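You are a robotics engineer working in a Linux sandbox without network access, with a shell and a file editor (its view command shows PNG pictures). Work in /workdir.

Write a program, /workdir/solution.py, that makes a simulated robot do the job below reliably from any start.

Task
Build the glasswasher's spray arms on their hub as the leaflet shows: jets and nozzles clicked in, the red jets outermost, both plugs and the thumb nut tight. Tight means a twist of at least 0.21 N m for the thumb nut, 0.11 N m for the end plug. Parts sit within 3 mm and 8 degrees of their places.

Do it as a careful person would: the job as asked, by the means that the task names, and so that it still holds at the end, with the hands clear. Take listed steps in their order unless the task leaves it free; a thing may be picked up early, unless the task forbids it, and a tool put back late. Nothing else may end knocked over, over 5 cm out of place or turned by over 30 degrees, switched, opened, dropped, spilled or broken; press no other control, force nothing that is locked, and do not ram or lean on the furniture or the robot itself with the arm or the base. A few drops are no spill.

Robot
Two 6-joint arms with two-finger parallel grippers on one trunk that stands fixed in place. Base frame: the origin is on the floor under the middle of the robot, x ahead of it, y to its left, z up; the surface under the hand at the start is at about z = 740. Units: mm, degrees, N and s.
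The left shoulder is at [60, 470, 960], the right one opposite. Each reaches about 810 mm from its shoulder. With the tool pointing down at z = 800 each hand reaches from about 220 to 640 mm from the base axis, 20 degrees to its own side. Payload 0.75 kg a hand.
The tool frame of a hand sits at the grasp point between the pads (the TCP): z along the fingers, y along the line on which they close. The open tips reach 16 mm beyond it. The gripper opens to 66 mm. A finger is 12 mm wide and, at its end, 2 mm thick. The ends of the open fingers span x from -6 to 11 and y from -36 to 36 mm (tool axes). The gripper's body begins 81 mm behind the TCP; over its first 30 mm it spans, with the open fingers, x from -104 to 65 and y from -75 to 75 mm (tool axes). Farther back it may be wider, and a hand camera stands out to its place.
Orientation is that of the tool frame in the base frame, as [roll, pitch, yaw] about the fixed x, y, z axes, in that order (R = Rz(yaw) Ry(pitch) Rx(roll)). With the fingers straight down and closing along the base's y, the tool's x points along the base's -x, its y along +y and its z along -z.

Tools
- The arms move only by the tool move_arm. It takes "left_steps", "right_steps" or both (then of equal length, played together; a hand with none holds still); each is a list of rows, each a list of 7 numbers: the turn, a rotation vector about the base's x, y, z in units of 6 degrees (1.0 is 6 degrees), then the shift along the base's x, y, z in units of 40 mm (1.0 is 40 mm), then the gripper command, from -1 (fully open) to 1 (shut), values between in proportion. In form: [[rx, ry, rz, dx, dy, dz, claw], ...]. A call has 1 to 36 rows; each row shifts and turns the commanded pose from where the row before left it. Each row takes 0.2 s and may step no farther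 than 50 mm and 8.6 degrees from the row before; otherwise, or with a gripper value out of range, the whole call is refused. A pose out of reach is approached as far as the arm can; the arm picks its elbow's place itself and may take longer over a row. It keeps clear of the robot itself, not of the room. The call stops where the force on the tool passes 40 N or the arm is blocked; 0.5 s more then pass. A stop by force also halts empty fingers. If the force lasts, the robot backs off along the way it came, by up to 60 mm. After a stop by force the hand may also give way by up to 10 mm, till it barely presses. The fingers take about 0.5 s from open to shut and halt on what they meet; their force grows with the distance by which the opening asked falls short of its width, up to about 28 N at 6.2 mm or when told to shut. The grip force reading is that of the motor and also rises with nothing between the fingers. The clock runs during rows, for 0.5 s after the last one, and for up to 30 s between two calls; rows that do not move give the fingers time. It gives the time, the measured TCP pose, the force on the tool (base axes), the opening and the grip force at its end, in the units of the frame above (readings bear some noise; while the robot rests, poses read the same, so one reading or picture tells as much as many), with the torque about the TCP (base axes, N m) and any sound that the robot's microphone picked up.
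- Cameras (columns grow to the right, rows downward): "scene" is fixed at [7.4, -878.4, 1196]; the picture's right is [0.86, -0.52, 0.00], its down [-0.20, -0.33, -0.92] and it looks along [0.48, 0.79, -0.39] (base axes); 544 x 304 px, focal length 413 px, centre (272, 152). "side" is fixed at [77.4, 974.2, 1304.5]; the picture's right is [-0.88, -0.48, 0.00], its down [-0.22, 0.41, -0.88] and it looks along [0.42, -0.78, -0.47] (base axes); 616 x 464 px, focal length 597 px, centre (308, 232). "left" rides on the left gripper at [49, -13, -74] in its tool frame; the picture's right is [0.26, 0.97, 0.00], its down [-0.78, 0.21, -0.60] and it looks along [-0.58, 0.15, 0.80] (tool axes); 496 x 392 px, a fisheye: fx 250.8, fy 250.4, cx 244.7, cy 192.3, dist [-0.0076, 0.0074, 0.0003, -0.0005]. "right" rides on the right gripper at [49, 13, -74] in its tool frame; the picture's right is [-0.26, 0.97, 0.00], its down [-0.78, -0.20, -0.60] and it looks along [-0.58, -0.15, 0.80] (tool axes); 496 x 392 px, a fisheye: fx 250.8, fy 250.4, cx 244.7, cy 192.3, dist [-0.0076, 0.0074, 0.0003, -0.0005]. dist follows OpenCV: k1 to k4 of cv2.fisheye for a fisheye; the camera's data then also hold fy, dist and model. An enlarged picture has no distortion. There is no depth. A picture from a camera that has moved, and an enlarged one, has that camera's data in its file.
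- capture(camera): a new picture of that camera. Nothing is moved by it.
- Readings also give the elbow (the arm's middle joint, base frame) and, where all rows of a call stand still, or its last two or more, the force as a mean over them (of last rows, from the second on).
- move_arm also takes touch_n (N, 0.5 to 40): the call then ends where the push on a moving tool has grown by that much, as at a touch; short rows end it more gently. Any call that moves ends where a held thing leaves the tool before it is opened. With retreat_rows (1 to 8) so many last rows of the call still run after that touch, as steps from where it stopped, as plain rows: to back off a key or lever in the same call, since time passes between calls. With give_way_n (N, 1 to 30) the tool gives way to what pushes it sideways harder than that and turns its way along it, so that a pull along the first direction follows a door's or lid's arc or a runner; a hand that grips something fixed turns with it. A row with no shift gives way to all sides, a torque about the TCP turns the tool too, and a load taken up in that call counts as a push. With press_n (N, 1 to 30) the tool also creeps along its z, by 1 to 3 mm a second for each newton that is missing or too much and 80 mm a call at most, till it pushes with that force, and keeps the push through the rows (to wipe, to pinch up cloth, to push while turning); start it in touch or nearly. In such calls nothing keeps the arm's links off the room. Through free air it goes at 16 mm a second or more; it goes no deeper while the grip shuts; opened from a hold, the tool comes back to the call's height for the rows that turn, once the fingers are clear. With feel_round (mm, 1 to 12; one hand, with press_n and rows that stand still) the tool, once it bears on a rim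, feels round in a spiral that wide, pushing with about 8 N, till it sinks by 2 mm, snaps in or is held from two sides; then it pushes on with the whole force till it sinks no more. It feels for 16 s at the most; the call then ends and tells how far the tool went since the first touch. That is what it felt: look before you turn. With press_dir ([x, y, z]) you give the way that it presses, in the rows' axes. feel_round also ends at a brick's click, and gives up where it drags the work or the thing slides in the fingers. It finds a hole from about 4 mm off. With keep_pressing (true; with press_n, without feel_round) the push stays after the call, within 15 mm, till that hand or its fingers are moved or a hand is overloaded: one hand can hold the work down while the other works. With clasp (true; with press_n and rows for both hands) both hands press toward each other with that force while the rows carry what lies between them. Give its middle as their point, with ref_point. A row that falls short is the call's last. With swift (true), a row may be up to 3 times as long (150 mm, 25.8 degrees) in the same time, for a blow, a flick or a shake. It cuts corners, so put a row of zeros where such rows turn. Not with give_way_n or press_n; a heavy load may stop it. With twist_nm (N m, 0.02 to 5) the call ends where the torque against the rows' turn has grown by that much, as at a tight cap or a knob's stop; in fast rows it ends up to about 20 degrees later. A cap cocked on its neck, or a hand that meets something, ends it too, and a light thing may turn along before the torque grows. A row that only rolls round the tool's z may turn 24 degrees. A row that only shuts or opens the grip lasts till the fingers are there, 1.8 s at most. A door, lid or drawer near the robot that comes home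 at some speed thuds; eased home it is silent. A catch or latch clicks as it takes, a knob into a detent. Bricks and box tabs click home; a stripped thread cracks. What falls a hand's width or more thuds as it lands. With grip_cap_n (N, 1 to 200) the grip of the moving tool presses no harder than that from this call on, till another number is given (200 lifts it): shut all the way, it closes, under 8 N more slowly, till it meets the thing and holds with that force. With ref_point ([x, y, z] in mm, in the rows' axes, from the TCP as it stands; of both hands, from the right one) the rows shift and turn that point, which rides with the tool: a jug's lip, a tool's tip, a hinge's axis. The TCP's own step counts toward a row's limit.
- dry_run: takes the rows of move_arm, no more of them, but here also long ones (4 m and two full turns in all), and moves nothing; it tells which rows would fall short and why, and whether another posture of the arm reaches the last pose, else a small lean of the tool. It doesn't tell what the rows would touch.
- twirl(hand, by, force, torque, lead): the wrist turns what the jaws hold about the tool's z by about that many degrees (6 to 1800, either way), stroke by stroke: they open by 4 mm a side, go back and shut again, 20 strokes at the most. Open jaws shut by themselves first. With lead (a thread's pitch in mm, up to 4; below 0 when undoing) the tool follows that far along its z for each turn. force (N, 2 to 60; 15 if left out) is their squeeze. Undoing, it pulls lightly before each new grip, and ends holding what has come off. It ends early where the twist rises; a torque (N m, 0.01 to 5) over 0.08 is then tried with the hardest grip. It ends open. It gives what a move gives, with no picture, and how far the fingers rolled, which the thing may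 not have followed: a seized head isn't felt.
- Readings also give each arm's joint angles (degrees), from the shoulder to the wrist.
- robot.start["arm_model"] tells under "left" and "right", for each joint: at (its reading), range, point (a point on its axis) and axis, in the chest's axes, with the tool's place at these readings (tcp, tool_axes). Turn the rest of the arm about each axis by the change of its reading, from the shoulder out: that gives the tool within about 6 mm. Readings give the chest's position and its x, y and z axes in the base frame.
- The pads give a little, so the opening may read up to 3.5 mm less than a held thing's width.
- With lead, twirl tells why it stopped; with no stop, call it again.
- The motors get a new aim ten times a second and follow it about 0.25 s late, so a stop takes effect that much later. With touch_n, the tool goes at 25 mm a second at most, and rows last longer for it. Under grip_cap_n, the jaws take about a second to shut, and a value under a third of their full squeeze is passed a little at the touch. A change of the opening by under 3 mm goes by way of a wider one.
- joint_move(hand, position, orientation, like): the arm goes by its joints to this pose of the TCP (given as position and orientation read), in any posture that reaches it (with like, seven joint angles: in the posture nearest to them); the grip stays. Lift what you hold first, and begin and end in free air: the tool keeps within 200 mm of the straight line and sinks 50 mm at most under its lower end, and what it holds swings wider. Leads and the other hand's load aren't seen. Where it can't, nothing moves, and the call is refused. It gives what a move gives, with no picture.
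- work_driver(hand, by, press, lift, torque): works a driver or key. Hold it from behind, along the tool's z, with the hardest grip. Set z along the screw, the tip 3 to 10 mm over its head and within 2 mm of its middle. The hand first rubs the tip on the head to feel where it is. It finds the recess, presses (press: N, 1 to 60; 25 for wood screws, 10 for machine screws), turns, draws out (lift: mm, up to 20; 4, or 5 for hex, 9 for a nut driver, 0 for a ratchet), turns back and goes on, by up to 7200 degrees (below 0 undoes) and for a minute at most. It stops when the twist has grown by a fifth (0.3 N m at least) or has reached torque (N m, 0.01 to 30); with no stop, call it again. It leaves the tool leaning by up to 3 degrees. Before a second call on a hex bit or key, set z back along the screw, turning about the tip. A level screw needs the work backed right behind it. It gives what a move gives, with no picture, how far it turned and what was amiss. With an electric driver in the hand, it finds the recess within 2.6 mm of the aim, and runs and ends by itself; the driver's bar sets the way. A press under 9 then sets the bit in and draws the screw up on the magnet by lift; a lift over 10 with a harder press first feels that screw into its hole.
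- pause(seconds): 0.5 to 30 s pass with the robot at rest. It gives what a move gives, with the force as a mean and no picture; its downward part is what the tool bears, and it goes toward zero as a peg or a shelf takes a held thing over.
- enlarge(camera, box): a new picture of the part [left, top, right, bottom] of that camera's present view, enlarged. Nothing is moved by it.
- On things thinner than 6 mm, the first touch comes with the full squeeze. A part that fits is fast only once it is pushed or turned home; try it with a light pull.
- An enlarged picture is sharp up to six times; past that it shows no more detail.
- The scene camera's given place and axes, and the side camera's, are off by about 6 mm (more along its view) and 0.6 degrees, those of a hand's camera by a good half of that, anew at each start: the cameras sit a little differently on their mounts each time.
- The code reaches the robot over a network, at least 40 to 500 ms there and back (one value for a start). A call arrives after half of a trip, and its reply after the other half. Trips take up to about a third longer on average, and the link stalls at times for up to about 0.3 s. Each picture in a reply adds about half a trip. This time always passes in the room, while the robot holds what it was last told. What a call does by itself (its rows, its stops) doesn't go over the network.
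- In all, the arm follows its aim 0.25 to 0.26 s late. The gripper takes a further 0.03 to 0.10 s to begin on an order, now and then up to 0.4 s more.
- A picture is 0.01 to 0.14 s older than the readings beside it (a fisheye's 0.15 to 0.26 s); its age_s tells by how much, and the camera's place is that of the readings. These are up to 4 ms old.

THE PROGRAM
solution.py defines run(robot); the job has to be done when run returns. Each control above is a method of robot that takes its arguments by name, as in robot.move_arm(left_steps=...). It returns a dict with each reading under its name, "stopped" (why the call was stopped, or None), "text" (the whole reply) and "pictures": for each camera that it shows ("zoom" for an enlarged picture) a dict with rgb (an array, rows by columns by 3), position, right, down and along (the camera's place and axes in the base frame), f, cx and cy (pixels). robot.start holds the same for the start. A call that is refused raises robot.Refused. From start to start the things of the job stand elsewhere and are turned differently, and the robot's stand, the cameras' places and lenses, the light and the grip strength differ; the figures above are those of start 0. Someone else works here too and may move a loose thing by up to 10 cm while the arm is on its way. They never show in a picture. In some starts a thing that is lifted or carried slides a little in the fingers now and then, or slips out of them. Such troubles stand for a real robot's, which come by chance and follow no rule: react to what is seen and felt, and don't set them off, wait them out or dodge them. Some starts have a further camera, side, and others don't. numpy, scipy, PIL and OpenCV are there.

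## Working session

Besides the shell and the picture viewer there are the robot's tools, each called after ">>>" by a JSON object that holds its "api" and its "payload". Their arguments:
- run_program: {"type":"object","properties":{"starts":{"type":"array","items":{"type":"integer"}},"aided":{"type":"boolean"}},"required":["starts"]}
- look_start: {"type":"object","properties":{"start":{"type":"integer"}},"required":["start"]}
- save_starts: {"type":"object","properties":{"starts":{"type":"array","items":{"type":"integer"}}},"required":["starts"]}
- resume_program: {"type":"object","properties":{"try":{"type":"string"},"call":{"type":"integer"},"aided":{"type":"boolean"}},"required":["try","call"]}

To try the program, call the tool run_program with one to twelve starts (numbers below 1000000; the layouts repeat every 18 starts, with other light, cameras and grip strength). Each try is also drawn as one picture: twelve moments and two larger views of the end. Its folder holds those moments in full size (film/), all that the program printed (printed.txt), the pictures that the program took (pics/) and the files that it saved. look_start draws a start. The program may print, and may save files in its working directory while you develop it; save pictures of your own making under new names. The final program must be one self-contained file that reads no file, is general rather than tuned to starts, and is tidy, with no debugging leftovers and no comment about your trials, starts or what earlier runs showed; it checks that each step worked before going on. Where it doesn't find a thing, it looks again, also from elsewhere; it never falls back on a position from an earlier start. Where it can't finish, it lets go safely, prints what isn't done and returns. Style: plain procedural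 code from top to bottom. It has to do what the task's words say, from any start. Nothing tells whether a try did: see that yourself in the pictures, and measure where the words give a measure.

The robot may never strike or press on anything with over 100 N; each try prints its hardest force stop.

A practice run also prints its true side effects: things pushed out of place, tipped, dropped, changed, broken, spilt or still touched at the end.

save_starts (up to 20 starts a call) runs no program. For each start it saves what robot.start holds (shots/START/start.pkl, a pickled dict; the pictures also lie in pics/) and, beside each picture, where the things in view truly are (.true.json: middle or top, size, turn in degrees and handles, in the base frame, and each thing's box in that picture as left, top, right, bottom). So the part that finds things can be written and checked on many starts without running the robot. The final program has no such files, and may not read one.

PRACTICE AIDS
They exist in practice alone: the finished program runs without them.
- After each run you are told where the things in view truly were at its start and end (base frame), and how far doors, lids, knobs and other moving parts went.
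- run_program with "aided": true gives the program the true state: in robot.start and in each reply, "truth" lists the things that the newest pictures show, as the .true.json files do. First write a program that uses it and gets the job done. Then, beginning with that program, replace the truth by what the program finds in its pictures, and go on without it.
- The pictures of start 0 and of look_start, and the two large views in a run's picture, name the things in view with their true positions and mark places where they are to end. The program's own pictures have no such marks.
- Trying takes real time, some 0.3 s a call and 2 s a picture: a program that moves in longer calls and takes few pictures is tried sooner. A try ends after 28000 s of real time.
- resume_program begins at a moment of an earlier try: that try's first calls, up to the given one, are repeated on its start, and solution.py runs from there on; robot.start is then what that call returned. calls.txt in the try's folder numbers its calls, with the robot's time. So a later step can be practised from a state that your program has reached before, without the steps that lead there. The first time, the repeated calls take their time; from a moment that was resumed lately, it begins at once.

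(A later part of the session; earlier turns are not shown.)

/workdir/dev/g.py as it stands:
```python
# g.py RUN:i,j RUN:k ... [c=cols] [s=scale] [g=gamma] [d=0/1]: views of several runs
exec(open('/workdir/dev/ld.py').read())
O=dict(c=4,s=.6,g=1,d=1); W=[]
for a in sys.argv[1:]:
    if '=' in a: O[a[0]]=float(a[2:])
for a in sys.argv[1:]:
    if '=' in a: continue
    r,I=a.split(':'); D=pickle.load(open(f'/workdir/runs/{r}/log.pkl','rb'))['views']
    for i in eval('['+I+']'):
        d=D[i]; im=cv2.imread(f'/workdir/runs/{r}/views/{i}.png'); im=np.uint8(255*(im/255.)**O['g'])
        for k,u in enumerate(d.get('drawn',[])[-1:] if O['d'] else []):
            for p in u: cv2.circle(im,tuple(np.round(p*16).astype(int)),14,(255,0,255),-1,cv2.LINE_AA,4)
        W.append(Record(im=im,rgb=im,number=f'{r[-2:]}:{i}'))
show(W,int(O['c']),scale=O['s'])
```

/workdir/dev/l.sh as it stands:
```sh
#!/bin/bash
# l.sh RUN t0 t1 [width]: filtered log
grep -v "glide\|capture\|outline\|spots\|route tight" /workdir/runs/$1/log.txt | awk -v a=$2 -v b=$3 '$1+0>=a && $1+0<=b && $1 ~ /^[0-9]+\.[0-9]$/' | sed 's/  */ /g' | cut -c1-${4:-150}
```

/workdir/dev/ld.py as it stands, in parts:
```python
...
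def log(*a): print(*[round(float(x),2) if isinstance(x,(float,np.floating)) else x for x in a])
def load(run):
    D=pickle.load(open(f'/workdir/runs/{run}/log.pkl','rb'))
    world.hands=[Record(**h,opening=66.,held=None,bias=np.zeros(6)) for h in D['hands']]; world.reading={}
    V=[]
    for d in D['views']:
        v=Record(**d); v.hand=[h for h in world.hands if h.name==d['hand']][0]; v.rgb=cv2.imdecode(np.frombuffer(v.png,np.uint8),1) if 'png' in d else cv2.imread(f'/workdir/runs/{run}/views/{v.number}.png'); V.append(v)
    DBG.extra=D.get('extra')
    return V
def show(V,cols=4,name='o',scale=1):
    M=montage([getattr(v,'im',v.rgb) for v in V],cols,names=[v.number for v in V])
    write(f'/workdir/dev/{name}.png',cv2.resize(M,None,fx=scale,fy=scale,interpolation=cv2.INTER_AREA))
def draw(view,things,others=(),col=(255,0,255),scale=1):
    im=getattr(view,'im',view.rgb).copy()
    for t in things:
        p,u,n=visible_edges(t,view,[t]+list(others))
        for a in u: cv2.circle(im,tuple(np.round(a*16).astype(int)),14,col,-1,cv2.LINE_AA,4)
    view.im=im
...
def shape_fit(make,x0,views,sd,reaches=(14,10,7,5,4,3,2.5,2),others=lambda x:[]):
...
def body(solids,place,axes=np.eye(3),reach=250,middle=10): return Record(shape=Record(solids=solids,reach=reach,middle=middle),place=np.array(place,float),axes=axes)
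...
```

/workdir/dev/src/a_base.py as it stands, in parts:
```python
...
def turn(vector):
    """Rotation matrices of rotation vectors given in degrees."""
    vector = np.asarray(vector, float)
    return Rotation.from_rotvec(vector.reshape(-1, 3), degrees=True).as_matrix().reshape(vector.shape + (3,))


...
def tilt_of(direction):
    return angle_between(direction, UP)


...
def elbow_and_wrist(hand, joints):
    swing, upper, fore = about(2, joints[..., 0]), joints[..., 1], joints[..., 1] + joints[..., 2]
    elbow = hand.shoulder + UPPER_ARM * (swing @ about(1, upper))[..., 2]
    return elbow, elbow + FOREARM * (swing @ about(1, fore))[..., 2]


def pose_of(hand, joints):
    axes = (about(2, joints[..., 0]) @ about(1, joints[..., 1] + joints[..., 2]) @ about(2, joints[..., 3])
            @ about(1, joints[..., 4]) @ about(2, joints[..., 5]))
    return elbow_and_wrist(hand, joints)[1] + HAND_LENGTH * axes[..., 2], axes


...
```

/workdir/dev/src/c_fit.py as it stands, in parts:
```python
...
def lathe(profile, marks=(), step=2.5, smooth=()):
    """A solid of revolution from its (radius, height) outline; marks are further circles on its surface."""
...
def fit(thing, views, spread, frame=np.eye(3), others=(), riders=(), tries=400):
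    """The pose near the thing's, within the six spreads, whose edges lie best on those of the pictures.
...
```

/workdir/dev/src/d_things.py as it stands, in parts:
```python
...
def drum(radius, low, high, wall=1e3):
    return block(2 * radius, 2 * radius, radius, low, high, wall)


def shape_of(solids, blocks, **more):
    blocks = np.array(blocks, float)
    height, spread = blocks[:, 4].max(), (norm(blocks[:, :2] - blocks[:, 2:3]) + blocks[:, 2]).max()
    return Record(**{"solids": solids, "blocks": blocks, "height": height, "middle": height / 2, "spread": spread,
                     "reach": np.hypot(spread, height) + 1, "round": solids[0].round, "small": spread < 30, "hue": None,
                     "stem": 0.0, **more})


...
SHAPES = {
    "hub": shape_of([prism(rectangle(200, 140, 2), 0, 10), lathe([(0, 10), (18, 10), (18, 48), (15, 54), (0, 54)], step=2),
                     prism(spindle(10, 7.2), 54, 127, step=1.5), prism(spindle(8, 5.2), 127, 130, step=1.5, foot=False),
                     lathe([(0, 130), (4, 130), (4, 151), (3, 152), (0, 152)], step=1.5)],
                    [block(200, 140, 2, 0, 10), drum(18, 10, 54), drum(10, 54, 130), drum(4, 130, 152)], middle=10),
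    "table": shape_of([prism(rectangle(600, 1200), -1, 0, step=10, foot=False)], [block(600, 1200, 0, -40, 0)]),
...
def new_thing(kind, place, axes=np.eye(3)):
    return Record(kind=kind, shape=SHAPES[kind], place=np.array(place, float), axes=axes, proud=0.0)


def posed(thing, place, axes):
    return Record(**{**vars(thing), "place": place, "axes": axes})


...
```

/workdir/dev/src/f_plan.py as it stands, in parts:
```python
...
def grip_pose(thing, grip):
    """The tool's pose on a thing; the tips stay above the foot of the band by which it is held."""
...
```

View /workdir/dev/o.png

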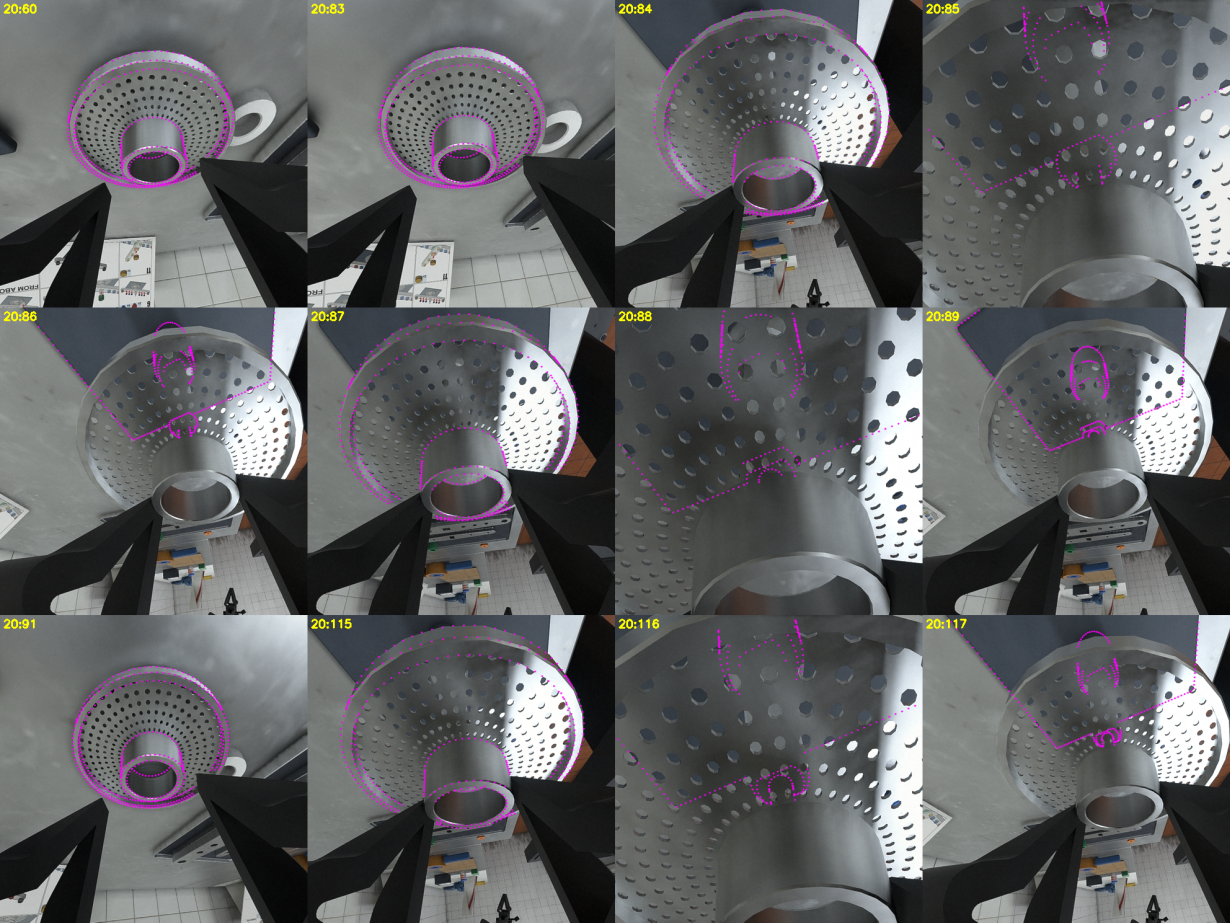

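```bash
cd /workdir; cat > /tmp/a.py <<'E'
exec(open('/workdir/dev/ld.py').read())
D=pickle.load(open('/workdir/runs/028_start20/log.pkl','rb'))
H={h['name']:Record(**h) for h in D['hands']}
for e in D['extra']:
    if 413<e['t']<428 or 547<e['t']<551:
        h=H[e['hand']]; p,R=pose_of(h,e['q']+h.offset)
        print(e['t'],'q',e['q'],'tcp',p,'stud',R.T@(np.array([398.1,-231.8,892.8])-p),'F',e['F'],'M',e['M'], 'z',R[:,2].round(2)*10,'x',R[:,0]*10,'elbow',elbow_and_wrist(h,e['q']+h.offset))
E
python3 /tmp/a.py; dev/l.sh 028_start20 140 312 175;  dev/l.sh 028_start20 400 550 175 | grep held
```

```text
413.9 q [ 25.9  31.5 102.4  32.1  41.2 -92.7] tcp [ 397.7 -231.2  829.6] stud [-24.4  -1.9 -58.2] F [3.7, 2.9, -2.9] M [0.05, -0.05, -0.07] z [-0.2  4.  -9.2] x [ 1.  -9.1 -4. ] elbow (array([ 204.7, -402.3, 1220.9]), array([ 400.7, -310.5, 1013.2]))
415.6 q [ 25.7  33.3 102.8  33.9  39.3 -94.7] tcp [ 398.7 -232.   816.7] stud [-30.6  -1.3 -69.7] F [0.1, 0.9, 0.3] M [-0.01, 0.08, 0.0] z [-0.1  4.  -9.2] x [ 0.9 -9.1 -4. ] elbow (array([ 212.2, -399.5, 1215.9]), array([ 401.3, -312. , 1000. ]))
417.2 q [ 25.5  35.6 103.4  37.4  36.9 -98.9] tcp [ 399.2 -231.   800.2] stud [-37.6  -1.7 -84.6] F [-13.2, -11.1, 31.9] M [-0.75, 0.7, 0.04] z [-0.1  4.1 -9.1] x [ 0.9 -9.1 -4.1] elbow (array([ 222. , -395.7, 1208.7]), array([ 401. , -313.6,  982.4]))
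548.0 q [  23.2   33.7  104.8   43.8   39.4 -106.5] tcp [ 397.7 -232.9  815.2] stud [-38.4  -3.5 -67.4] F [0.9, 0.3, -0.4] M [0.02, 0.03, 0.02] z [-0.2  4.8 -8.7] x [ 1.1 -8.7 -4.8] elbow (array([ 216.8, -405.5, 1214.6]), array([ 400.9, -329.7,  990.1]))
549.7 q [  23.3   38.5  105.3   48.9   35.6 -112.8] tcp [ 397.4 -232.9  782.4] stud [-54.2  -5.2 -96.1] F [0.3, 0.6, 0.9] M [0.02, 0.05, 0.0] z [-0.1  4.8 -8.7] x [ 1.1 -8.7 -4.8] elbow (array([ 236.1, -397.3, 1199.4]), array([ 400. , -329.7,  957.4]))
550.9 q [  23.2   38.6  105.3   49.2   35.7 -113.3] tcp [ 397.4 -232.6  782.4] stud [-54.3  -5.3 -96. ] F [1.0, 1.1, -1.4] M [0.0, 0.04, -0.01] z [-0.1  4.9 -8.7] x [ 1.1 -8.7 -4.9] elbow (array([ 236.3, -397.4, 1199.2]), array([ 400.1, -330.1,  957. ]))
 149.7 inspect hub v 26 [ 397.2 -230.9 740.7] d [-1.8 -2. -0.6] tilt 0.4 sup 0.66 
 149.7 site (np.float64(9.32981007459572), array([ 397.2, -230.9, 740.7])) [0.]
 149.7 CHECKPOINT site call 68
 149.7 LEG 0 scrap screen [ 552.3 -522.9 744.2] right [ 30. 0. 300. 0.] to [ 397.2 -231. 752.7] cost 1.46
 170.6 inspect scrap screen v 27 [ 553.6 -523.2 744.2] d [ 1.3 -0.3 0.1] tilt 0.29 sup 0.59 
 175.7 grip 46.2 32.8
 181.3 held v 28 [-0.5 0.5 -0.5] [-0.2 0.3 0.2] sup 0.57
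 181.3 carrier v 29 [ 399.2 -232. 740.7] d [ 2. -1.1 -0. ] [-0.3 0. 0.2] sup 0.24 418
 187.2 held v 31 [-0.1 0.2 0.3] [ 0.1 -0.2 -0.1] sup 0.59
 196.4 inspect scrap screen v 32 [340.9 -9. 738.1] d [ 0.5 0.9 -0.6] tilt 0.73 sup 0.63 
 196.4 SURVEY
 265.5 LEG 0 scrap screen [341.3 -11.3 740.6] right [30. 0. 96. 0.] to [ 398.4 -232.1 752. ] cost 1.37
 284.4 inspect scrap screen v 55 [340.3 -9.1 738.3] d [-1. 2.2 -2.3] tilt 0.34 sup 0.57 
 289.9 grip 45.6 33.4
 295.2 held v 56 [-1.2 0.7 -0.8] [0. 0.7 0.1] sup 0.56
 295.2 carrier v 57 [ 398.4 -234. 740.2] d [-0. -1.9 0.2] [-0. 0. 0.1] sup 0.23 410
 301.9 held v 59 [ 1.1 0.2 -0.7] [-0. 0.2 0.1] sup 0.62
 311.6 inspect scrap screen v 60 [484.2 -48.3 745.6] d [-0.2 0.2 -1.9] tilt 2.39 sup 0.51 
 311.6 SURVEY
 407.5 held v 84 [-3.9 0.9 -0.5] [-1.2 -6.4 0.5] sup 0.54
 431.3 held v 87 [ 0.9 0.2 -0.8] [ 0.1 2.1 -0.1] sup 0.55
 436.9 held v 90 [2.1 0.3 4. ] [ 0.5 -0.8 -0.2] sup 0.62
 542.0 held v 115 [-1.9 1.6 -1.6] [-1.8 -0.9 1.1] sup 0.49
```

```bash
cd /workdir; python3 dev/g.py 028_start20:28,115,32,120 c=2 s=1.25 g=.8
```

```text
(no output)
```

View /workdir/dev/o.png

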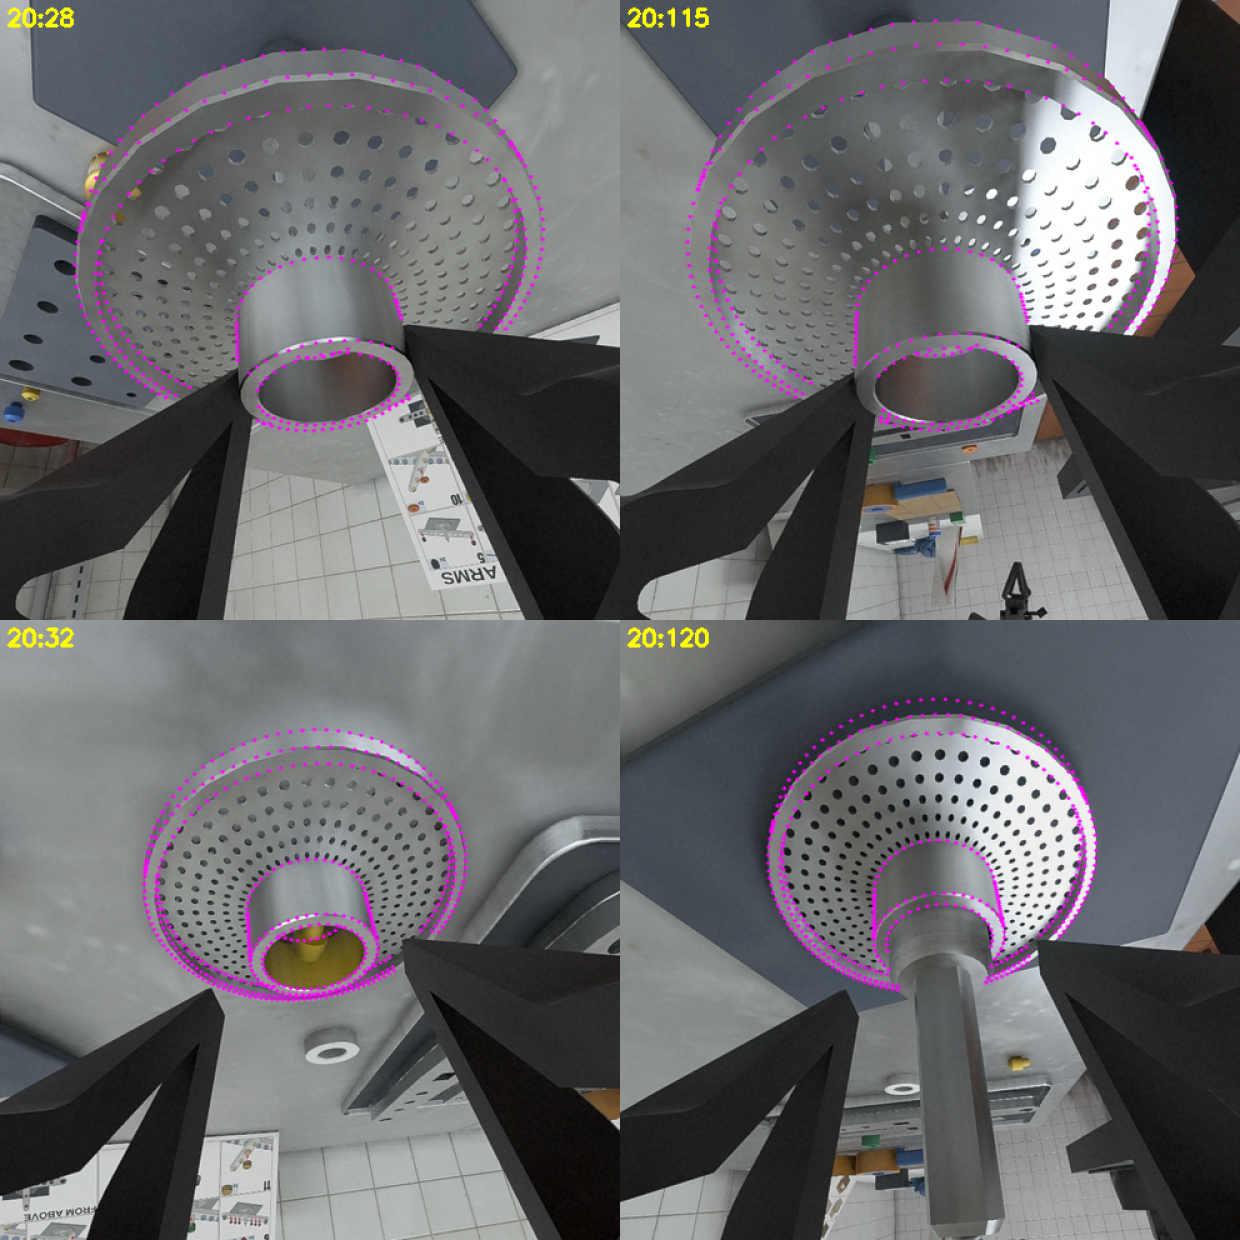

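```bash
cd /workdir; cat dev/ld.py; cat dev/t_plug.py | head -50
```

```text
# offline loader: exec sources, load a run
import sys,glob,os
sys.path.insert(0,'/workdir/dev'); from v import montage,write
for _f in sorted(glob.glob('/workdir/dev/src/[a-z]_*.py')): exec(compile(open(_f).read(),_f,'exec'))
exec(open('/workdir/dev/src/dbg.py').read())
def log(*a): print(*[round(float(x),2) if isinstance(x,(float,np.floating)) else x for x in a])
def load(run):
    D=pickle.load(open(f'/workdir/runs/{run}/log.pkl','rb'))
    world.hands=[Record(**h,opening=66.,held=None,bias=np.zeros(6)) for h in D['hands']]; world.reading={}
    V=[]
    for d in D['views']:
        v=Record(**d); v.hand=[h for h in world.hands if h.name==d['hand']][0]; v.rgb=cv2.imdecode(np.frombuffer(v.png,np.uint8),1) if 'png' in d else cv2.imread(f'/workdir/runs/{run}/views/{v.number}.png'); V.append(v)
    DBG.extra=D.get('extra')
    return V
def show(V,cols=4,name='o',scale=1):
    M=montage([getattr(v,'im',v.rgb) for v in V],cols,names=[v.number for v in V])
    write(f'/workdir/dev/{name}.png',cv2.resize(M,None,fx=scale,fy=scale,interpolation=cv2.INTER_AREA))
def draw(view,things,others=(),col=(255,0,255),scale=1):
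    im=getattr(view,'im',view.rgb).copy()
    for t in things:
        p,u,n=visible_edges(t,view,[t]+list(others))
        for a in u: cv2.circle(im,tuple(np.round(a*16).astype(int)),14,col,-1,cv2.LINE_AA,4)
    view.im=im
def old(run,cal):
    "pictures of the early experiments as views"
    load(cal); set_calibration(np.load(f'/workdir/runs/{cal}/cal.npy'),[]); V=[]
    for i,e in enumerate(pickle.load(open(f'/workdir/runs/{run}/log.pkl','rb'))['log']):
        p=e['pic']; h=min(world.hands,key=lambda h:norm(p['position']-e['read'][h.name+'_position']))
        axes=camera_axes(p)@h.given_mount[1].T
        v=Record(hand=h,rgb=p['rgb'],lens=lens_of(p),opening=e['read'][h.name+'_opening'],joints=joints_of(h,p['position']-axes@h.given_mount[0],axes),number=i,name=e['name'],truth=e['truth'],pic=p,read=e['read'])
        locate_view(v); V.append(v)
    return V
def survey_of(s):
    V=load(f'sv{s}'); set_calibration(np.load(f'/workdir/runs/sv{s}/cal.npy'),V); return V
def shape_fit(make,x0,views,sd,reaches=(14,10,7,5,4,3,2.5,2),others=lambda x:[]):
    "make(x)->list of things; GN on all parameters with nearest-sample correspondences"
    from scipy.spatial import cKDTree
    x=np.array(x0,float); sd=np.array(sd,float)
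    for v in views: prepare(v)
    for reach in reaches:
        T=make(x); TT=[make(x+0.05*e) for e in np.eye(len(x))]; A=[];G=[];S=[]
        for v in views:
            for k,t in enumerate(T):
                p,u,n=visible_edges(t,v,T)
                if len(p)<5: continue
                g,s=nearest_edges(v,u,n,reach); J=[]
                for T2 in TT:
                    t2=T2[k]; e=np.vstack([outline_seen_from(so,(v.place-t2.place)@t2.axes) for so in t2.shape.solids]); P=t2.place+e[:,:3]@t2.axes.T
                    d,i=cKDTree(P).query(p); tang=e[i,3:]@t2.axes.T; q=P[i]+tang*((p-P[i])*tang).sum(1)[:,None]
                    J.append(((project(v,q)-u)*n).sum(1)/0.05*(d<.3))
                A.append(np.array(J).T);G.append(g);S.append(s)
        A=np.vstack(A);G=np.concatenate(G);S=np.concatenate(S); st=np.zeros(len(x))
        for _ in range(6):
            w=S/(1+((G-A@st)/(0.4*reach))**2)**2; N=A.T@(w[:,None]*A)+np.diag(sd**-2.); st=np.linalg.solve(N,A.T@(w*G)-(x-x0)/sd**2)
        x=x+st
    return x,np.sqrt(np.diag(np.linalg.inv(N)))
def body(solids,place,axes=np.eye(3),reach=250,middle=10): return Record(shape=Record(solids=solids,reach=reach,middle=middle),place=np.array(place,float),axes=axes)
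def truths(V):
    T=[]
    for v in V:
        for t in v.truth or []:
            if not any(t['name']==u['name'] and norm(np.subtract(t['centre'],u['centre']))<12 for u in T): T.append(t)
    return T
exec(open('dev/ld.py').read())
import re
np.set_printoptions(precision=2)
def prof(x):
    rs,zs,rb,R,z2,rt=x
    return lathe([(0,0),(5.3,0),(rs,2.5),(rs,zs),(rb,zs),(R,zs+1.4),(R,z2),(rt,32),(0,32)],[],1.0,smooth=(5,6))
x0=[7.75,10,11.8,12.3,29.5,11]
S=[]
for s in range(18,27):
    L=open(f'runs/028_start{s}/log.txt').read(); V=None
    for m in re.finditer(r'inspect end plug v (\d+) \[([^\]]*)\] d .*? tilt (\S+) sup (\S+)',L):
        if float(m[4])>.55 and float(m[3])<7 and len([a for a in S if a[0]==s])<3:
            V=V or load(f'028_start{s}'); S.append((s,V[int(m[1])],np.array(m[2].split(),float)))
for it in range(2):
  SHAPES['end plug']=shape_of([prof(x0)],[drum(12,0,32)],width=24,band=(10,32)); Y=[]; out=[]
  for s,v,p in S:
    f=fit(new_thing('end plug',p),[v],[3,3,3,.3,.3,0],tries=800)
    def mk2(y): return [body([prof(y[5:])],f.place+y[:3],turn([y[3],y[4],0])@f.axes,reach=40)]
    y,sd=shape_fit(mk2,np.r_[0,0,0,0,0,x0],[v],[2,2,2,.3,.3,.3,1,.5,.5,1,.5],reaches=(5,4,3,2.5,2,2)); Y.append(y[5:])
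    if it: print(s,v.number,round(f.support,2),f.place,f.place-p,y[5:]); v.im=np.uint8(255*(v.rgb/255.)**.6); draw(v,[f]); out.append(v)
  x0=np.median(Y,0); print(x0)
show(out[:8],4,scale=.7)
```

```bash
cd /workdir; cat > dev/t_scr.py <<'E'
exec(open('dev/ld.py').read())
import re
np.set_printoptions(precision=2)
def prof(x):
    ri,R,zr,Ri,zf,ro,H=x
    return lathe([(ri,0),(R,0),(R,zr),(Ri,zr),(Ri,zf),(ro,zf),(ro,H),(ri,H)],[],2.0)
x0=[19.2,57.6,7.5,55,1.5,23.6,26]
S=[]
for s in range(18,27):
    L=open(f'runs/028_start{s}/log.txt').read(); V=load(f'028_start{s}'); grip=None
    for l in L.split('\n'):
        m=re.search(r'LEG \S+ scrap screen \[[^\]]*\] \w+ \[([^\]]*)\]',l)
        if m: grip=np.array(m[1].split(),float)
        m=re.search(r'inspect scrap screen v (\d+) \[([^\]]*)\] d .*? tilt (\S+) sup (\S+)',l)
        if m and float(m[4])>.5 and float(m[3])<1.5 and len([a for a in S if a[0]==s and a[3]=='i'])<1: S.append((s,V[int(m[1])],new_thing('scrap screen',np.array(m[2].split(),float)),'i'))
        m=re.search(r'held v (\d+)',l)
        if m and V[int(m[1])].held=='scrap screen' and len([a for a in S if a[0]==s and a[3]=='h'])<1:
            v=V[int(m[1])]; t=new_thing('scrap screen',[0,0,0]); p,R=grip_pose(t,grip); P,Q=v.tool
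            S.append((s,v,posed(t,P+Q@(R.T@(-p)),Q@R.T),'h'))
for it in range(3):
  SHAPES['scrap screen']=shape_of([prof(x0)],[drum(58,0,26)],width=47.2,band=(6,26)); Y=[]; out=[]
  for s,v,t,k in S:
    t.shape=SHAPES['scrap screen']
    f=fit(t,[v],[2,2,2,1,1,0] if k=='i' else [2,1,2,2,2,0],tries=600)
    def mk2(y): return [body([prof(y[5:])],f.place+y[:3],turn([y[3],y[4],0])@f.axes,reach=80)]
    y,sd=shape_fit(mk2,np.r_[0,0,0,0,0,x0],[v],[2,2,2,1,1,.5,1,1,1,1,.1,1],reaches=(6,5,4,3,2.5,2,2)); Y.append(y[5:])
    if it==2: print(s,k,v.number,round(f.support,2),f.place-t.place,round(tilt_of(f.axes[:,2]),1),y[5:]); v.im=np.uint8(255*(v.rgb/255.)**.8); draw(v,[f]); out.append(v)
  x0=np.median(Y,0); print(x0)
show(out[:6],3,scale=.83)
E
python3 dev/t_scr.py; python3 - <<'E'
import json,glob
for t in json.load(open(glob.glob('/workdir/shots/0/**/*scene.true.json',recursive=True)[0])):
    print(t if isinstance(t,str) else (t['name'],t.get('size')))
E
```

```text
[18.63 58.2   8.19 55.    0.87 23.59 25.99]
[18.57 58.21  8.56 55.1   0.44 23.58 26.21]
18 i 30 0.63 [ 0.3  -0.01 -0.15] 0.2 [18.63 58.34  8.32 55.19  0.39 23.58 25.9 ]
18 h 31 0.63 [-1.69 -1.26 -0.83] 0.8 [18.47 58.06  8.76 55.    0.68 23.59 26.31]
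19 i 36 0.64 [ 0.27 -0.1  -0.08] 0.3 [18.79 58.33  8.79 55.26  0.25 23.56 26.44]
19 h 37 0.59 [0.06 0.33 2.15] 1.0 [18.55 58.05  9.07 54.97  0.17 23.58 26.65]
20 i 27 0.62 [ 0.03  0.11 -0.54] 0.1 [18.56 58.47  7.68 55.1  -0.46 23.57 25.43]
20 h 28 0.58 [ 0.86  0.37 -1.29] 0.6 [18.66 58.05  9.12 55.    1.24 23.53 26.65]
21 i 27 0.63 [ 0.13 -0.09 -0.15] 0.3 [18.59 58.23  8.25 54.99  0.18 23.59 25.91]
21 h 28 0.56 [-1.46  0.94 -0.15] 0.8 [18.52 58.1   9.11 54.93  0.89 23.57 26.62]
22 i 45 0.66 [ 0.27 -0.02 -0.22] 0.4 [18.65 58.11  8.69 55.2   0.45 23.56 26.45]
22 h 46 0.65 [-1.43 -0.68 -1.7 ] 0.4 [18.58 57.94  8.92 54.97  0.91 23.59 26.49]
23 i 30 0.58 [ 0.16 -0.14 -0.3 ] 0.4 [18.51 58.44  8.24 55.16  0.33 23.58 26.06]
23 h 31 0.56 [-0.65 -1.14  0.01] 0.6 [18.37 58.1   9.25 54.96  1.1  23.58 26.75]
24 h 58 0.63 [0.34 1.39 2.69] 1.6 [18.85 58.15  6.35 55.19  0.45 23.62 24.07]
24 i 59 0.62 [ 0.35  0.47 -0.59] 0.2 [18.85 58.27  6.61 55.13  0.33 23.61 24.3 ]
25 i 39 0.62 [ 0.21  0.07 -0.13] 0.3 [18.7  58.17  8.68 55.1   0.39 23.6  26.23]
25 h 40 0.56 [-1.7  -0.9   0.38] 1.1 [18.54 58.04  9.39 55.    0.95 23.58 26.9 ]
26 i 27 0.54 [ 0.23 -0.14 -0.12] 0.2 [18.51 58.55  8.23 55.13  0.42 23.58 25.79]
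26 h 28 0.56 [ 0.62 -0.24 -0.57] 0.9 [18.51 58.18  8.53 54.9   0.4  23.6  25.89]
[18.57 58.16  8.69 55.05  0.41 23.58 26.27]
time_s
things
```

View /workdir/dev/o.png

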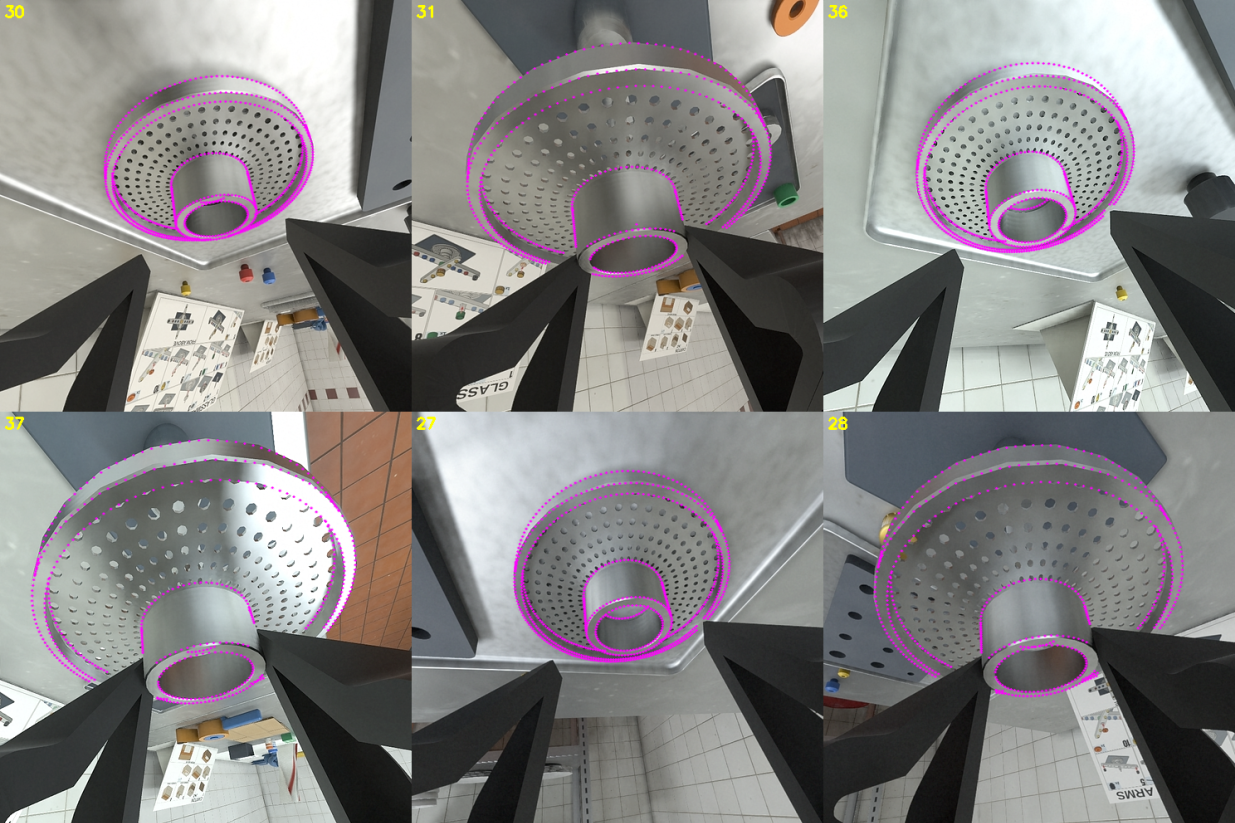

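```bash
cd /workdir; python3 - <<'E'
import json,glob
for t in json.load(open(glob.glob('/workdir/shots/0/**/*scene.true.json',recursive=True)[0]))['things']:
    print((t['name'],t.get('size'),t.get('centre')))
E
sed -i 's/ri,R,zr,Ri,zf,ro,H=x/ri,R,zr,Ri,zf,ro,H,zc,Rb=x/; s/\[(ri,0),(R,0),(R,zr),(Ri,zr),(Ri,zf),(ro,zf)/[(ri,0),(Rb,0),(R,zr),(Ri,zr),(Ri,zf),(ro,zc)/; s/x0=\[19.2,57.6,7.5,55,1.5,23.6,26\]/x0=[18.6,58,8.5,55,1.5,23.6,26,1.5,58]/; s/\[2,2,2,1,1,.5,1,1,1,1,.1,1\]/[2,2,2,1,1,.5,1,1,1,1,.1,.1,2,1]/' dev/t_scr.py; python3 dev/t_scr.py | tail -12
```

```text
('spray arm hub', [200.0, 140.0, 152.0], [501.0, 114.0, 816.0])
('scrap screen', [117.0, 117.0, 26.0], [551.0, -278.0, 757.0])
('bearing ring', [40.0, 40.0, 12.0], [695.0, 560.0, 746.0])
('wash arm', [360.0, 46.0, 22.0], [509.0, 306.0, 759.0])
('spacer sleeve', [30.0, 30.0, 26.0], [344.0, 477.0, 761.0])
('rinse arm', [36.0, 280.0, 16.0], [511.0, 381.0, 756.0])
('thrust washer', [30.0, 30.0, 8.0], [339.0, 149.0, 744.0])
('thumb nut', [32.0, 32.0, 20.0], [268.0, -390.0, 750.0])
('wash jet', [18.0, 18.0, 23.0], [581.0, -59.0, 751.0])
('wash jet', [18.0, 18.0, 23.0], [322.0, -77.0, 751.0])
('wash jet', [18.0, 18.0, 23.0], [276.0, 37.0, 751.0])
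('wash jet', [18.0, 18.0, 23.0], [321.0, 4.0, 751.0])
('drive jet', [18.0, 18.0, 23.0], [481.0, -471.0, 751.0])
('drive jet', [18.0, 18.0, 23.0], [599.0, -106.0, 751.0])
('end plug', [25.0, 25.0, 32.0], [414.0, -117.0, 756.0])
('end plug', [25.0, 25.0, 32.0], [522.0, -437.0, 756.0])
21 h 28 0.54 [-1.4   1.04  0.02] 0.8 [18.58 58.37  8.39 55.21  0.31 23.61 25.97  0.15 58.19]
22 i 45 0.66 [ 0.31  0.   -0.09] 0.4 [18.79 58.34  8.21 55.38 -0.21 23.63 25.99  0.27 58.56]
22 h 46 0.63 [-1.4  -0.66 -1.53] 0.4 [18.67 58.28  8.27 55.31  0.22 23.66 25.96  0.   58.62]
23 i 30 0.57 [ 0.16 -0.15 -0.14] 0.4 [18.47 58.02  8.3  54.93  0.39 23.55 26.    0.61 58.09]
23 h 31 0.55 [-0.61 -1.07  0.2 ] 0.7 [18.48 58.47  8.36 55.42  0.46 23.65 25.98 -0.03 58.82]
24 h 58 0.64 [0.36 1.43 2.88] 1.6 [18.83 55.45  8.24 55.44  0.19 23.7  26.01 -0.09 58.88]
24 i 59 0.63 [ 0.45  0.5  -0.46] 0.3 [18.79 58.62  8.15 55.7   0.43 23.66 25.98  1.4  58.19]
25 i 39 0.61 [0.24 0.07 0.03] 0.3 [18.63 58.01  8.36 54.94 -0.01 23.58 25.97  0.51 58.17]
25 h 40 0.54 [-1.64 -0.77  0.57] 1.2 [18.64 58.42  8.34 55.4   0.27 23.69 25.98 -0.4  58.82]
26 i 27 0.54 [ 0.2  -0.17  0.05] 0.2 [18.44 58.78  8.05 55.24  0.03 23.59 25.98  0.6  58.41]
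26 h 28 0.55 [ 0.52 -0.31 -0.37] 1.0 [18.36 58.33  8.34 55.22  0.25 23.62 25.96  0.26 58.49]
[18.61 58.34  8.29 55.27  0.2  23.62 25.98  0.39 58.45]
```

```bash
cd /workdir; dev/l.sh 028_start20 1682 2860 150 | grep -v "held v" | head -90
```

```text
1682.2 carrier v 285 [ 397.3 -229.9 853. ] d [-0.8 1.1 0.3] [-2.2 -0.1 0.3] sup 0.76 566
1682.2 seated? 15 v 287 [-1.2 0.7 2.7] tilt 2.94 sup 0.87
1682.2 CHECKPOINT 15 call 880
1682.2 LEG None nozzle [ 303. -558.6 750.8] right [90. 0. 0. 0.] to [322.5 -37.5 747. ] cost 10.67
1692.2 inspect nozzle v 288 [ 302.8 -558.7 750.8] d [-0.3 -0.1 0. ] tilt 90.05 sup 0.79 0.86
1698.4 grip 12.4 33.6
1715.0 inspect nozzle v 290 [322.8 -37. 744.8] d [ 0.1 -0.1 -1.4] tilt 90.45 sup 0.77 0.93
1715.0 LEG 16 nozzle [322.8 -37. 744.8] left [52.5 3.5 0. 0. ] to [ 374.8 -117.2 862.3] cost 4.29
1726.6 inspect nozzle v 291 [322.9 -38.1 747.7] d [ 0.1 -1.1 3. ] tilt 89.94 sup 0.85 0.9
1732.8 grip 12.4 33.4
1740.6 carrier v 293 [ 398.5 -232.9 857.2] d [ 1.2 -3. 4.2] [-0.7 -0.2 -0.4] sup 0.66 547
1750.9 at 0 0 [ 0.5 -3. 2.7] [-0.5 -0.6 1.3]
1752.1 at 0 3 [ 1.2 -1.6 -1.4] [-1.4 1. 6.7]
1755.3 at 0 3 wiggle [ 1. 1.2 -3.4] [ 1.3 -2.3 3.5]
1755.3 carrier v 296 [ 398.3 -233.7 858.1] d [-0.2 -0.8 1. ] [-4.6 -0.8 0.5] sup 0.65 563
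1755.3 entered? [-1.8 -2.6 -0.4] tilt 4.76
1759.8 at 0 6 [ 2.5 -3. -6.2] [-1.1 2.9 8.3]
1759.8 carrier v 299 [ 395.1 -231.6 851.8] d [-0.6 0.4 -2.2] [-0.5 0.1 -2.9] sup 0.62 281
1759.8 entered? [ 0.4 2.5 -2.3] tilt 10.84
1759.8 RETRY 16
1764.1 carrier v 302 [ 398. -229. 854.5] d [2.8 2.6 2.7] [0.6 0.6 2.3] sup 0.44 522
1775.8 at 0 0 [-0.1 0.5 2.9] [ 1.3 -3.8 1.1]
1776.9 at 0 3 [ 0.5 0.2 -2. ] [-1.7 -2.6 1.9]
1780.2 at 0 3 wiggle [ 2.5 1.2 -3.4] [ 3.5 -8. 0.2]
1780.2 carrier v 305 [ 398.1 -229.7 854.7] d [ 0.2 -0.7 0.2] [-1.1 -0. 1. ] sup 0.67 239
1780.2 entered? [-0.3 -0.1 0.1] tilt 15.33
1780.2 RETRY 16
1784.4 move_arm stopped in row 8 (left hand): the held thing left the tool; the commanded pose is now the measured one {'stopped in row 8 (left hand)'
1785.5 LOST nozzle [ 369.6 -102. 900.2]
1790.1 SURVEY
1859.0 LEG 16 nozzle [438. -82. 740.] right [ 15. 3.5 156. 0. ] to [ 374.4 -117.1 860.9] cost 1.04
1877.6 inspect nozzle v 329 [437.8 -77.9 741.7] d [-0.2 4.1 1.7] tilt 3.0 sup 0.0 0.07
1881.8 inspect nozzle v 330 [438.4 -78.7 741.1] d [0.4 3.3 1.1] tilt 0.6 sup 0.0 0.07
1881.8 SURVEY
1953.9 LEG 16 nozzle [340. -54. 740.] right [15. 3.5 0. 0. ] to [ 374.4 -117.1 860.9] cost 0.6
1968.7 inspect nozzle v 353 [336.8 -51.9 739.2] d [-3.2 2.1 -0.8] tilt 4.06 sup 0.0 0.07
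1972.3 inspect nozzle v 354 [337.6 -53.1 739.7] d [-2.4 0.9 -0.3] tilt 4.17 sup 0.0 0.07
1972.3 SURVEY
2042.2 LEG 16 nozzle [332. -40. 740.] right [15. 3.5 0. 0. ] to [ 374.4 -117.1 860.9] cost 0.6
2057.4 inspect nozzle v 377 [330.4 -43.6 739.9] d [-1.6 -3.6 -0.1] tilt 5.67 sup 0.0 0.07
2061.6 inspect nozzle v 378 [329.6 -44.3 739.7] d [-2.4 -4.3 -0.3] tilt 3.22 sup 0.0 0.07
2061.6 SURVEY
2132.1 LEG 16 nozzle [ 336. -224. 751.] right [ 60. 3.5 300. 0. ] to [ 374.4 -117.1 860.9] cost 8.98
2151.6 inspect nozzle v 401 [ 356.2 -323.6 758.7] d [ 20.2 -99.6 7.7] tilt 88.98 sup 0.49 0.59
2151.6 LEG None nozzle [ 356.2 -323.6 758.7] right [ 90. 3.5 120. 0. ] to [322.5 -37.5 747. ] cost 11.28
2170.7 inspect nozzle v 402 [ 360.4 -328.6 747.2] d [ 4.3 -5.1 -11.5] tilt 98.84 sup 0.0 0.41
2174.9 inspect nozzle v 403 [ 361.6 -328.7 746.7] d [ 5.4 -5.1 -12. ] tilt 97.8 sup 0.0 0.43
2174.9 SURVEY
2247.2 LEG 16 nozzle [ 334. -224. 751.] right [-52.5 0. 120. 0. ] to [ 374.4 -117.1 860.9] cost 8.04
2263.9 inspect nozzle v 426 [ 337.5 -218.9 772. ] d [ 3.5 5.1 21. ] tilt 136.5 sup 0.0 0.08
2268.1 inspect nozzle v 427 [ 337.2 -218. 772.3] d [ 3.2 6. 21.3] tilt 135.7 sup 0.0 0.08
2268.1 SURVEY
2417.4 LEG 16 nozzle [ 366. -120. 740.] right [22.5 3.5 12. 0. ] to [ 374.4 -117.1 860.9] cost 1.17
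2437.3 inspect nozzle v 472 [ 367.9 -115.8 741.2] d [1.9 4.2 1.2] tilt 2.8 sup 0.0 0.07
2441.1 inspect nozzle v 473 [ 362.8 -120.7 738.6] d [-3.2 -0.7 -1.4] tilt 1.08 sup 0.0 0.07
2441.1 SURVEY
2510.8 LEG 16 nozzle [426. -88. 740.] right [ 15. 3.5 168. 0. ] to [ 374.4 -117.1 860.9] cost 1.11
2529.8 inspect nozzle v 496 [430.4 -91.2 738.9] d [ 4.4 -3.2 -1.1] tilt 6.2 sup 0.0 0.07
2533.6 inspect nozzle v 497 [428.3 -87.2 739. ] d [ 2.3 0.8 -1. ] tilt 8.02 sup 0.0 0.07
2533.6 SURVEY
2764.7 LEG 16 nozzle [ 374.4 -117.1 860.9] right [ 15. 3.5 312. 0. ] to [ 374.4 -117.1 860.9] cost 0.56
2785.8 inspect nozzle v 564 [ 373.7 -118.5 866.5] d [-0.7 -1.4 5.6] tilt 13.34 sup 0.78 0.83
2785.8 LEG 16 nozzle [ 373.7 -118.5 866.5] right [ 15. 3.5 336. 0. ] to [ 374.4 -117.1 860.9] cost 0.49
2789.1 inspect nozzle v 565 [ 372.8 -119. 867.1] d [-0.9 -0.5 0.6] tilt 13.95 sup 0.8 0.85
2789.1 carrier v 566 [ 396.4 -232.3 853. ] d [-1.7 -2.6 -1.8] [ 0.8 -0.3 -0.4] sup 0.8 410
2789.1 seated? 16 v 568 [ 1.9 1.8 -0.5] tilt 0.62 sup 0.33
2797.1 grip 12.4 33.1
2801.7 carrier v 570 [ 397.1 -231.9 853.4] d [0.7 0.4 0.4] [ 0.3 -0.1 1.1] sup 0.77 429
2812.5 at 0 0 [0.8 0.7 2.4] [-0.2 -0.6 4.1]
2813.5 at 0 3 [ 1. 1.6 -0.8] [-0.8 0.8 7.1]
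2816.7 at 0 3 wiggle [ 0.4 -0. -1.2] [-1.5 -0.3 2.4]
2816.7 carrier v 573 [ 397.7 -231.7 852.7] d [ 0.6 0.2 -0.7] [-2.7 -0.9 0.4] sup 0.76 378
2816.7 entered? [-0.1 -0.1 5.6] tilt 3.48
2820.3 at 0 6 [-0.2 -0.9 -1.8] [0.7 0. 4.9]
2820.3 carrier v 576 [ 397.6 -231.9 853.2] d [-0.2 -0.2 0.5] [-1.5 -0.2 -0.3] sup 0.76 369
2820.3 entered? [-0. -0.3 0.5] tilt 1.62
2823.5 at 0 8 [-0.2 -0.3 -2.9] [-1.4 -1.7 12.3]
2823.5 carrier v 579 [ 397.6 -232.3 853.6] d [ 0.1 -0.4 0.4] [-1.4 -0.1 -0.3] sup 0.77 370
2823.5 entered? [ 0. -0.1 -0.2] tilt 1.24
2826.4 at 0 11 [-0.2 -0.3 -2.7] [ 1.5 0.2 15.5]
2826.4 carrier v 582 [ 397.7 -232.7 854. ] d [ 0. -0.4 0.3] [-1.3 -0.3 -0.1] sup 0.78 370
2826.4 entered? [ -0.7 1.4 -15.4] tilt 6.88
2832.8 carrier v 584 [ 397.1 -232.2 853.3] d [ 0.4 -0. -1.7] [-0.1 0.3 0.7] sup 0.75 438
2832.8 seated? 16 v 586 [0.6 0.2 0.6] tilt 0.34 sup 0.92
2832.8 PRESS 16 right [ 7.5 0. 48. 0. ] 0.04
2836.5 carrier v 587 [ 396.9 -232.5 853. ] d [-0.2 -0.4 -0.3] [-0.2 -0.1 -0.2] sup 0.78 432
2836.5 seated? 16 v 589 [0.7 0.5 1.3] tilt 0.5 sup 0.9
2854.0 carrier v 590 [ 397.2 -232.1 853.3] d [0.2 0.4 0.2] [ 0.1 -0.1 -0.4] sup 0.78 430
2854.0 seated? 16 v 592 [0.7 0.4 1.1] tilt 0.89 sup 0.9
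2854.0 CHECKPOINT 16 call 1426
```

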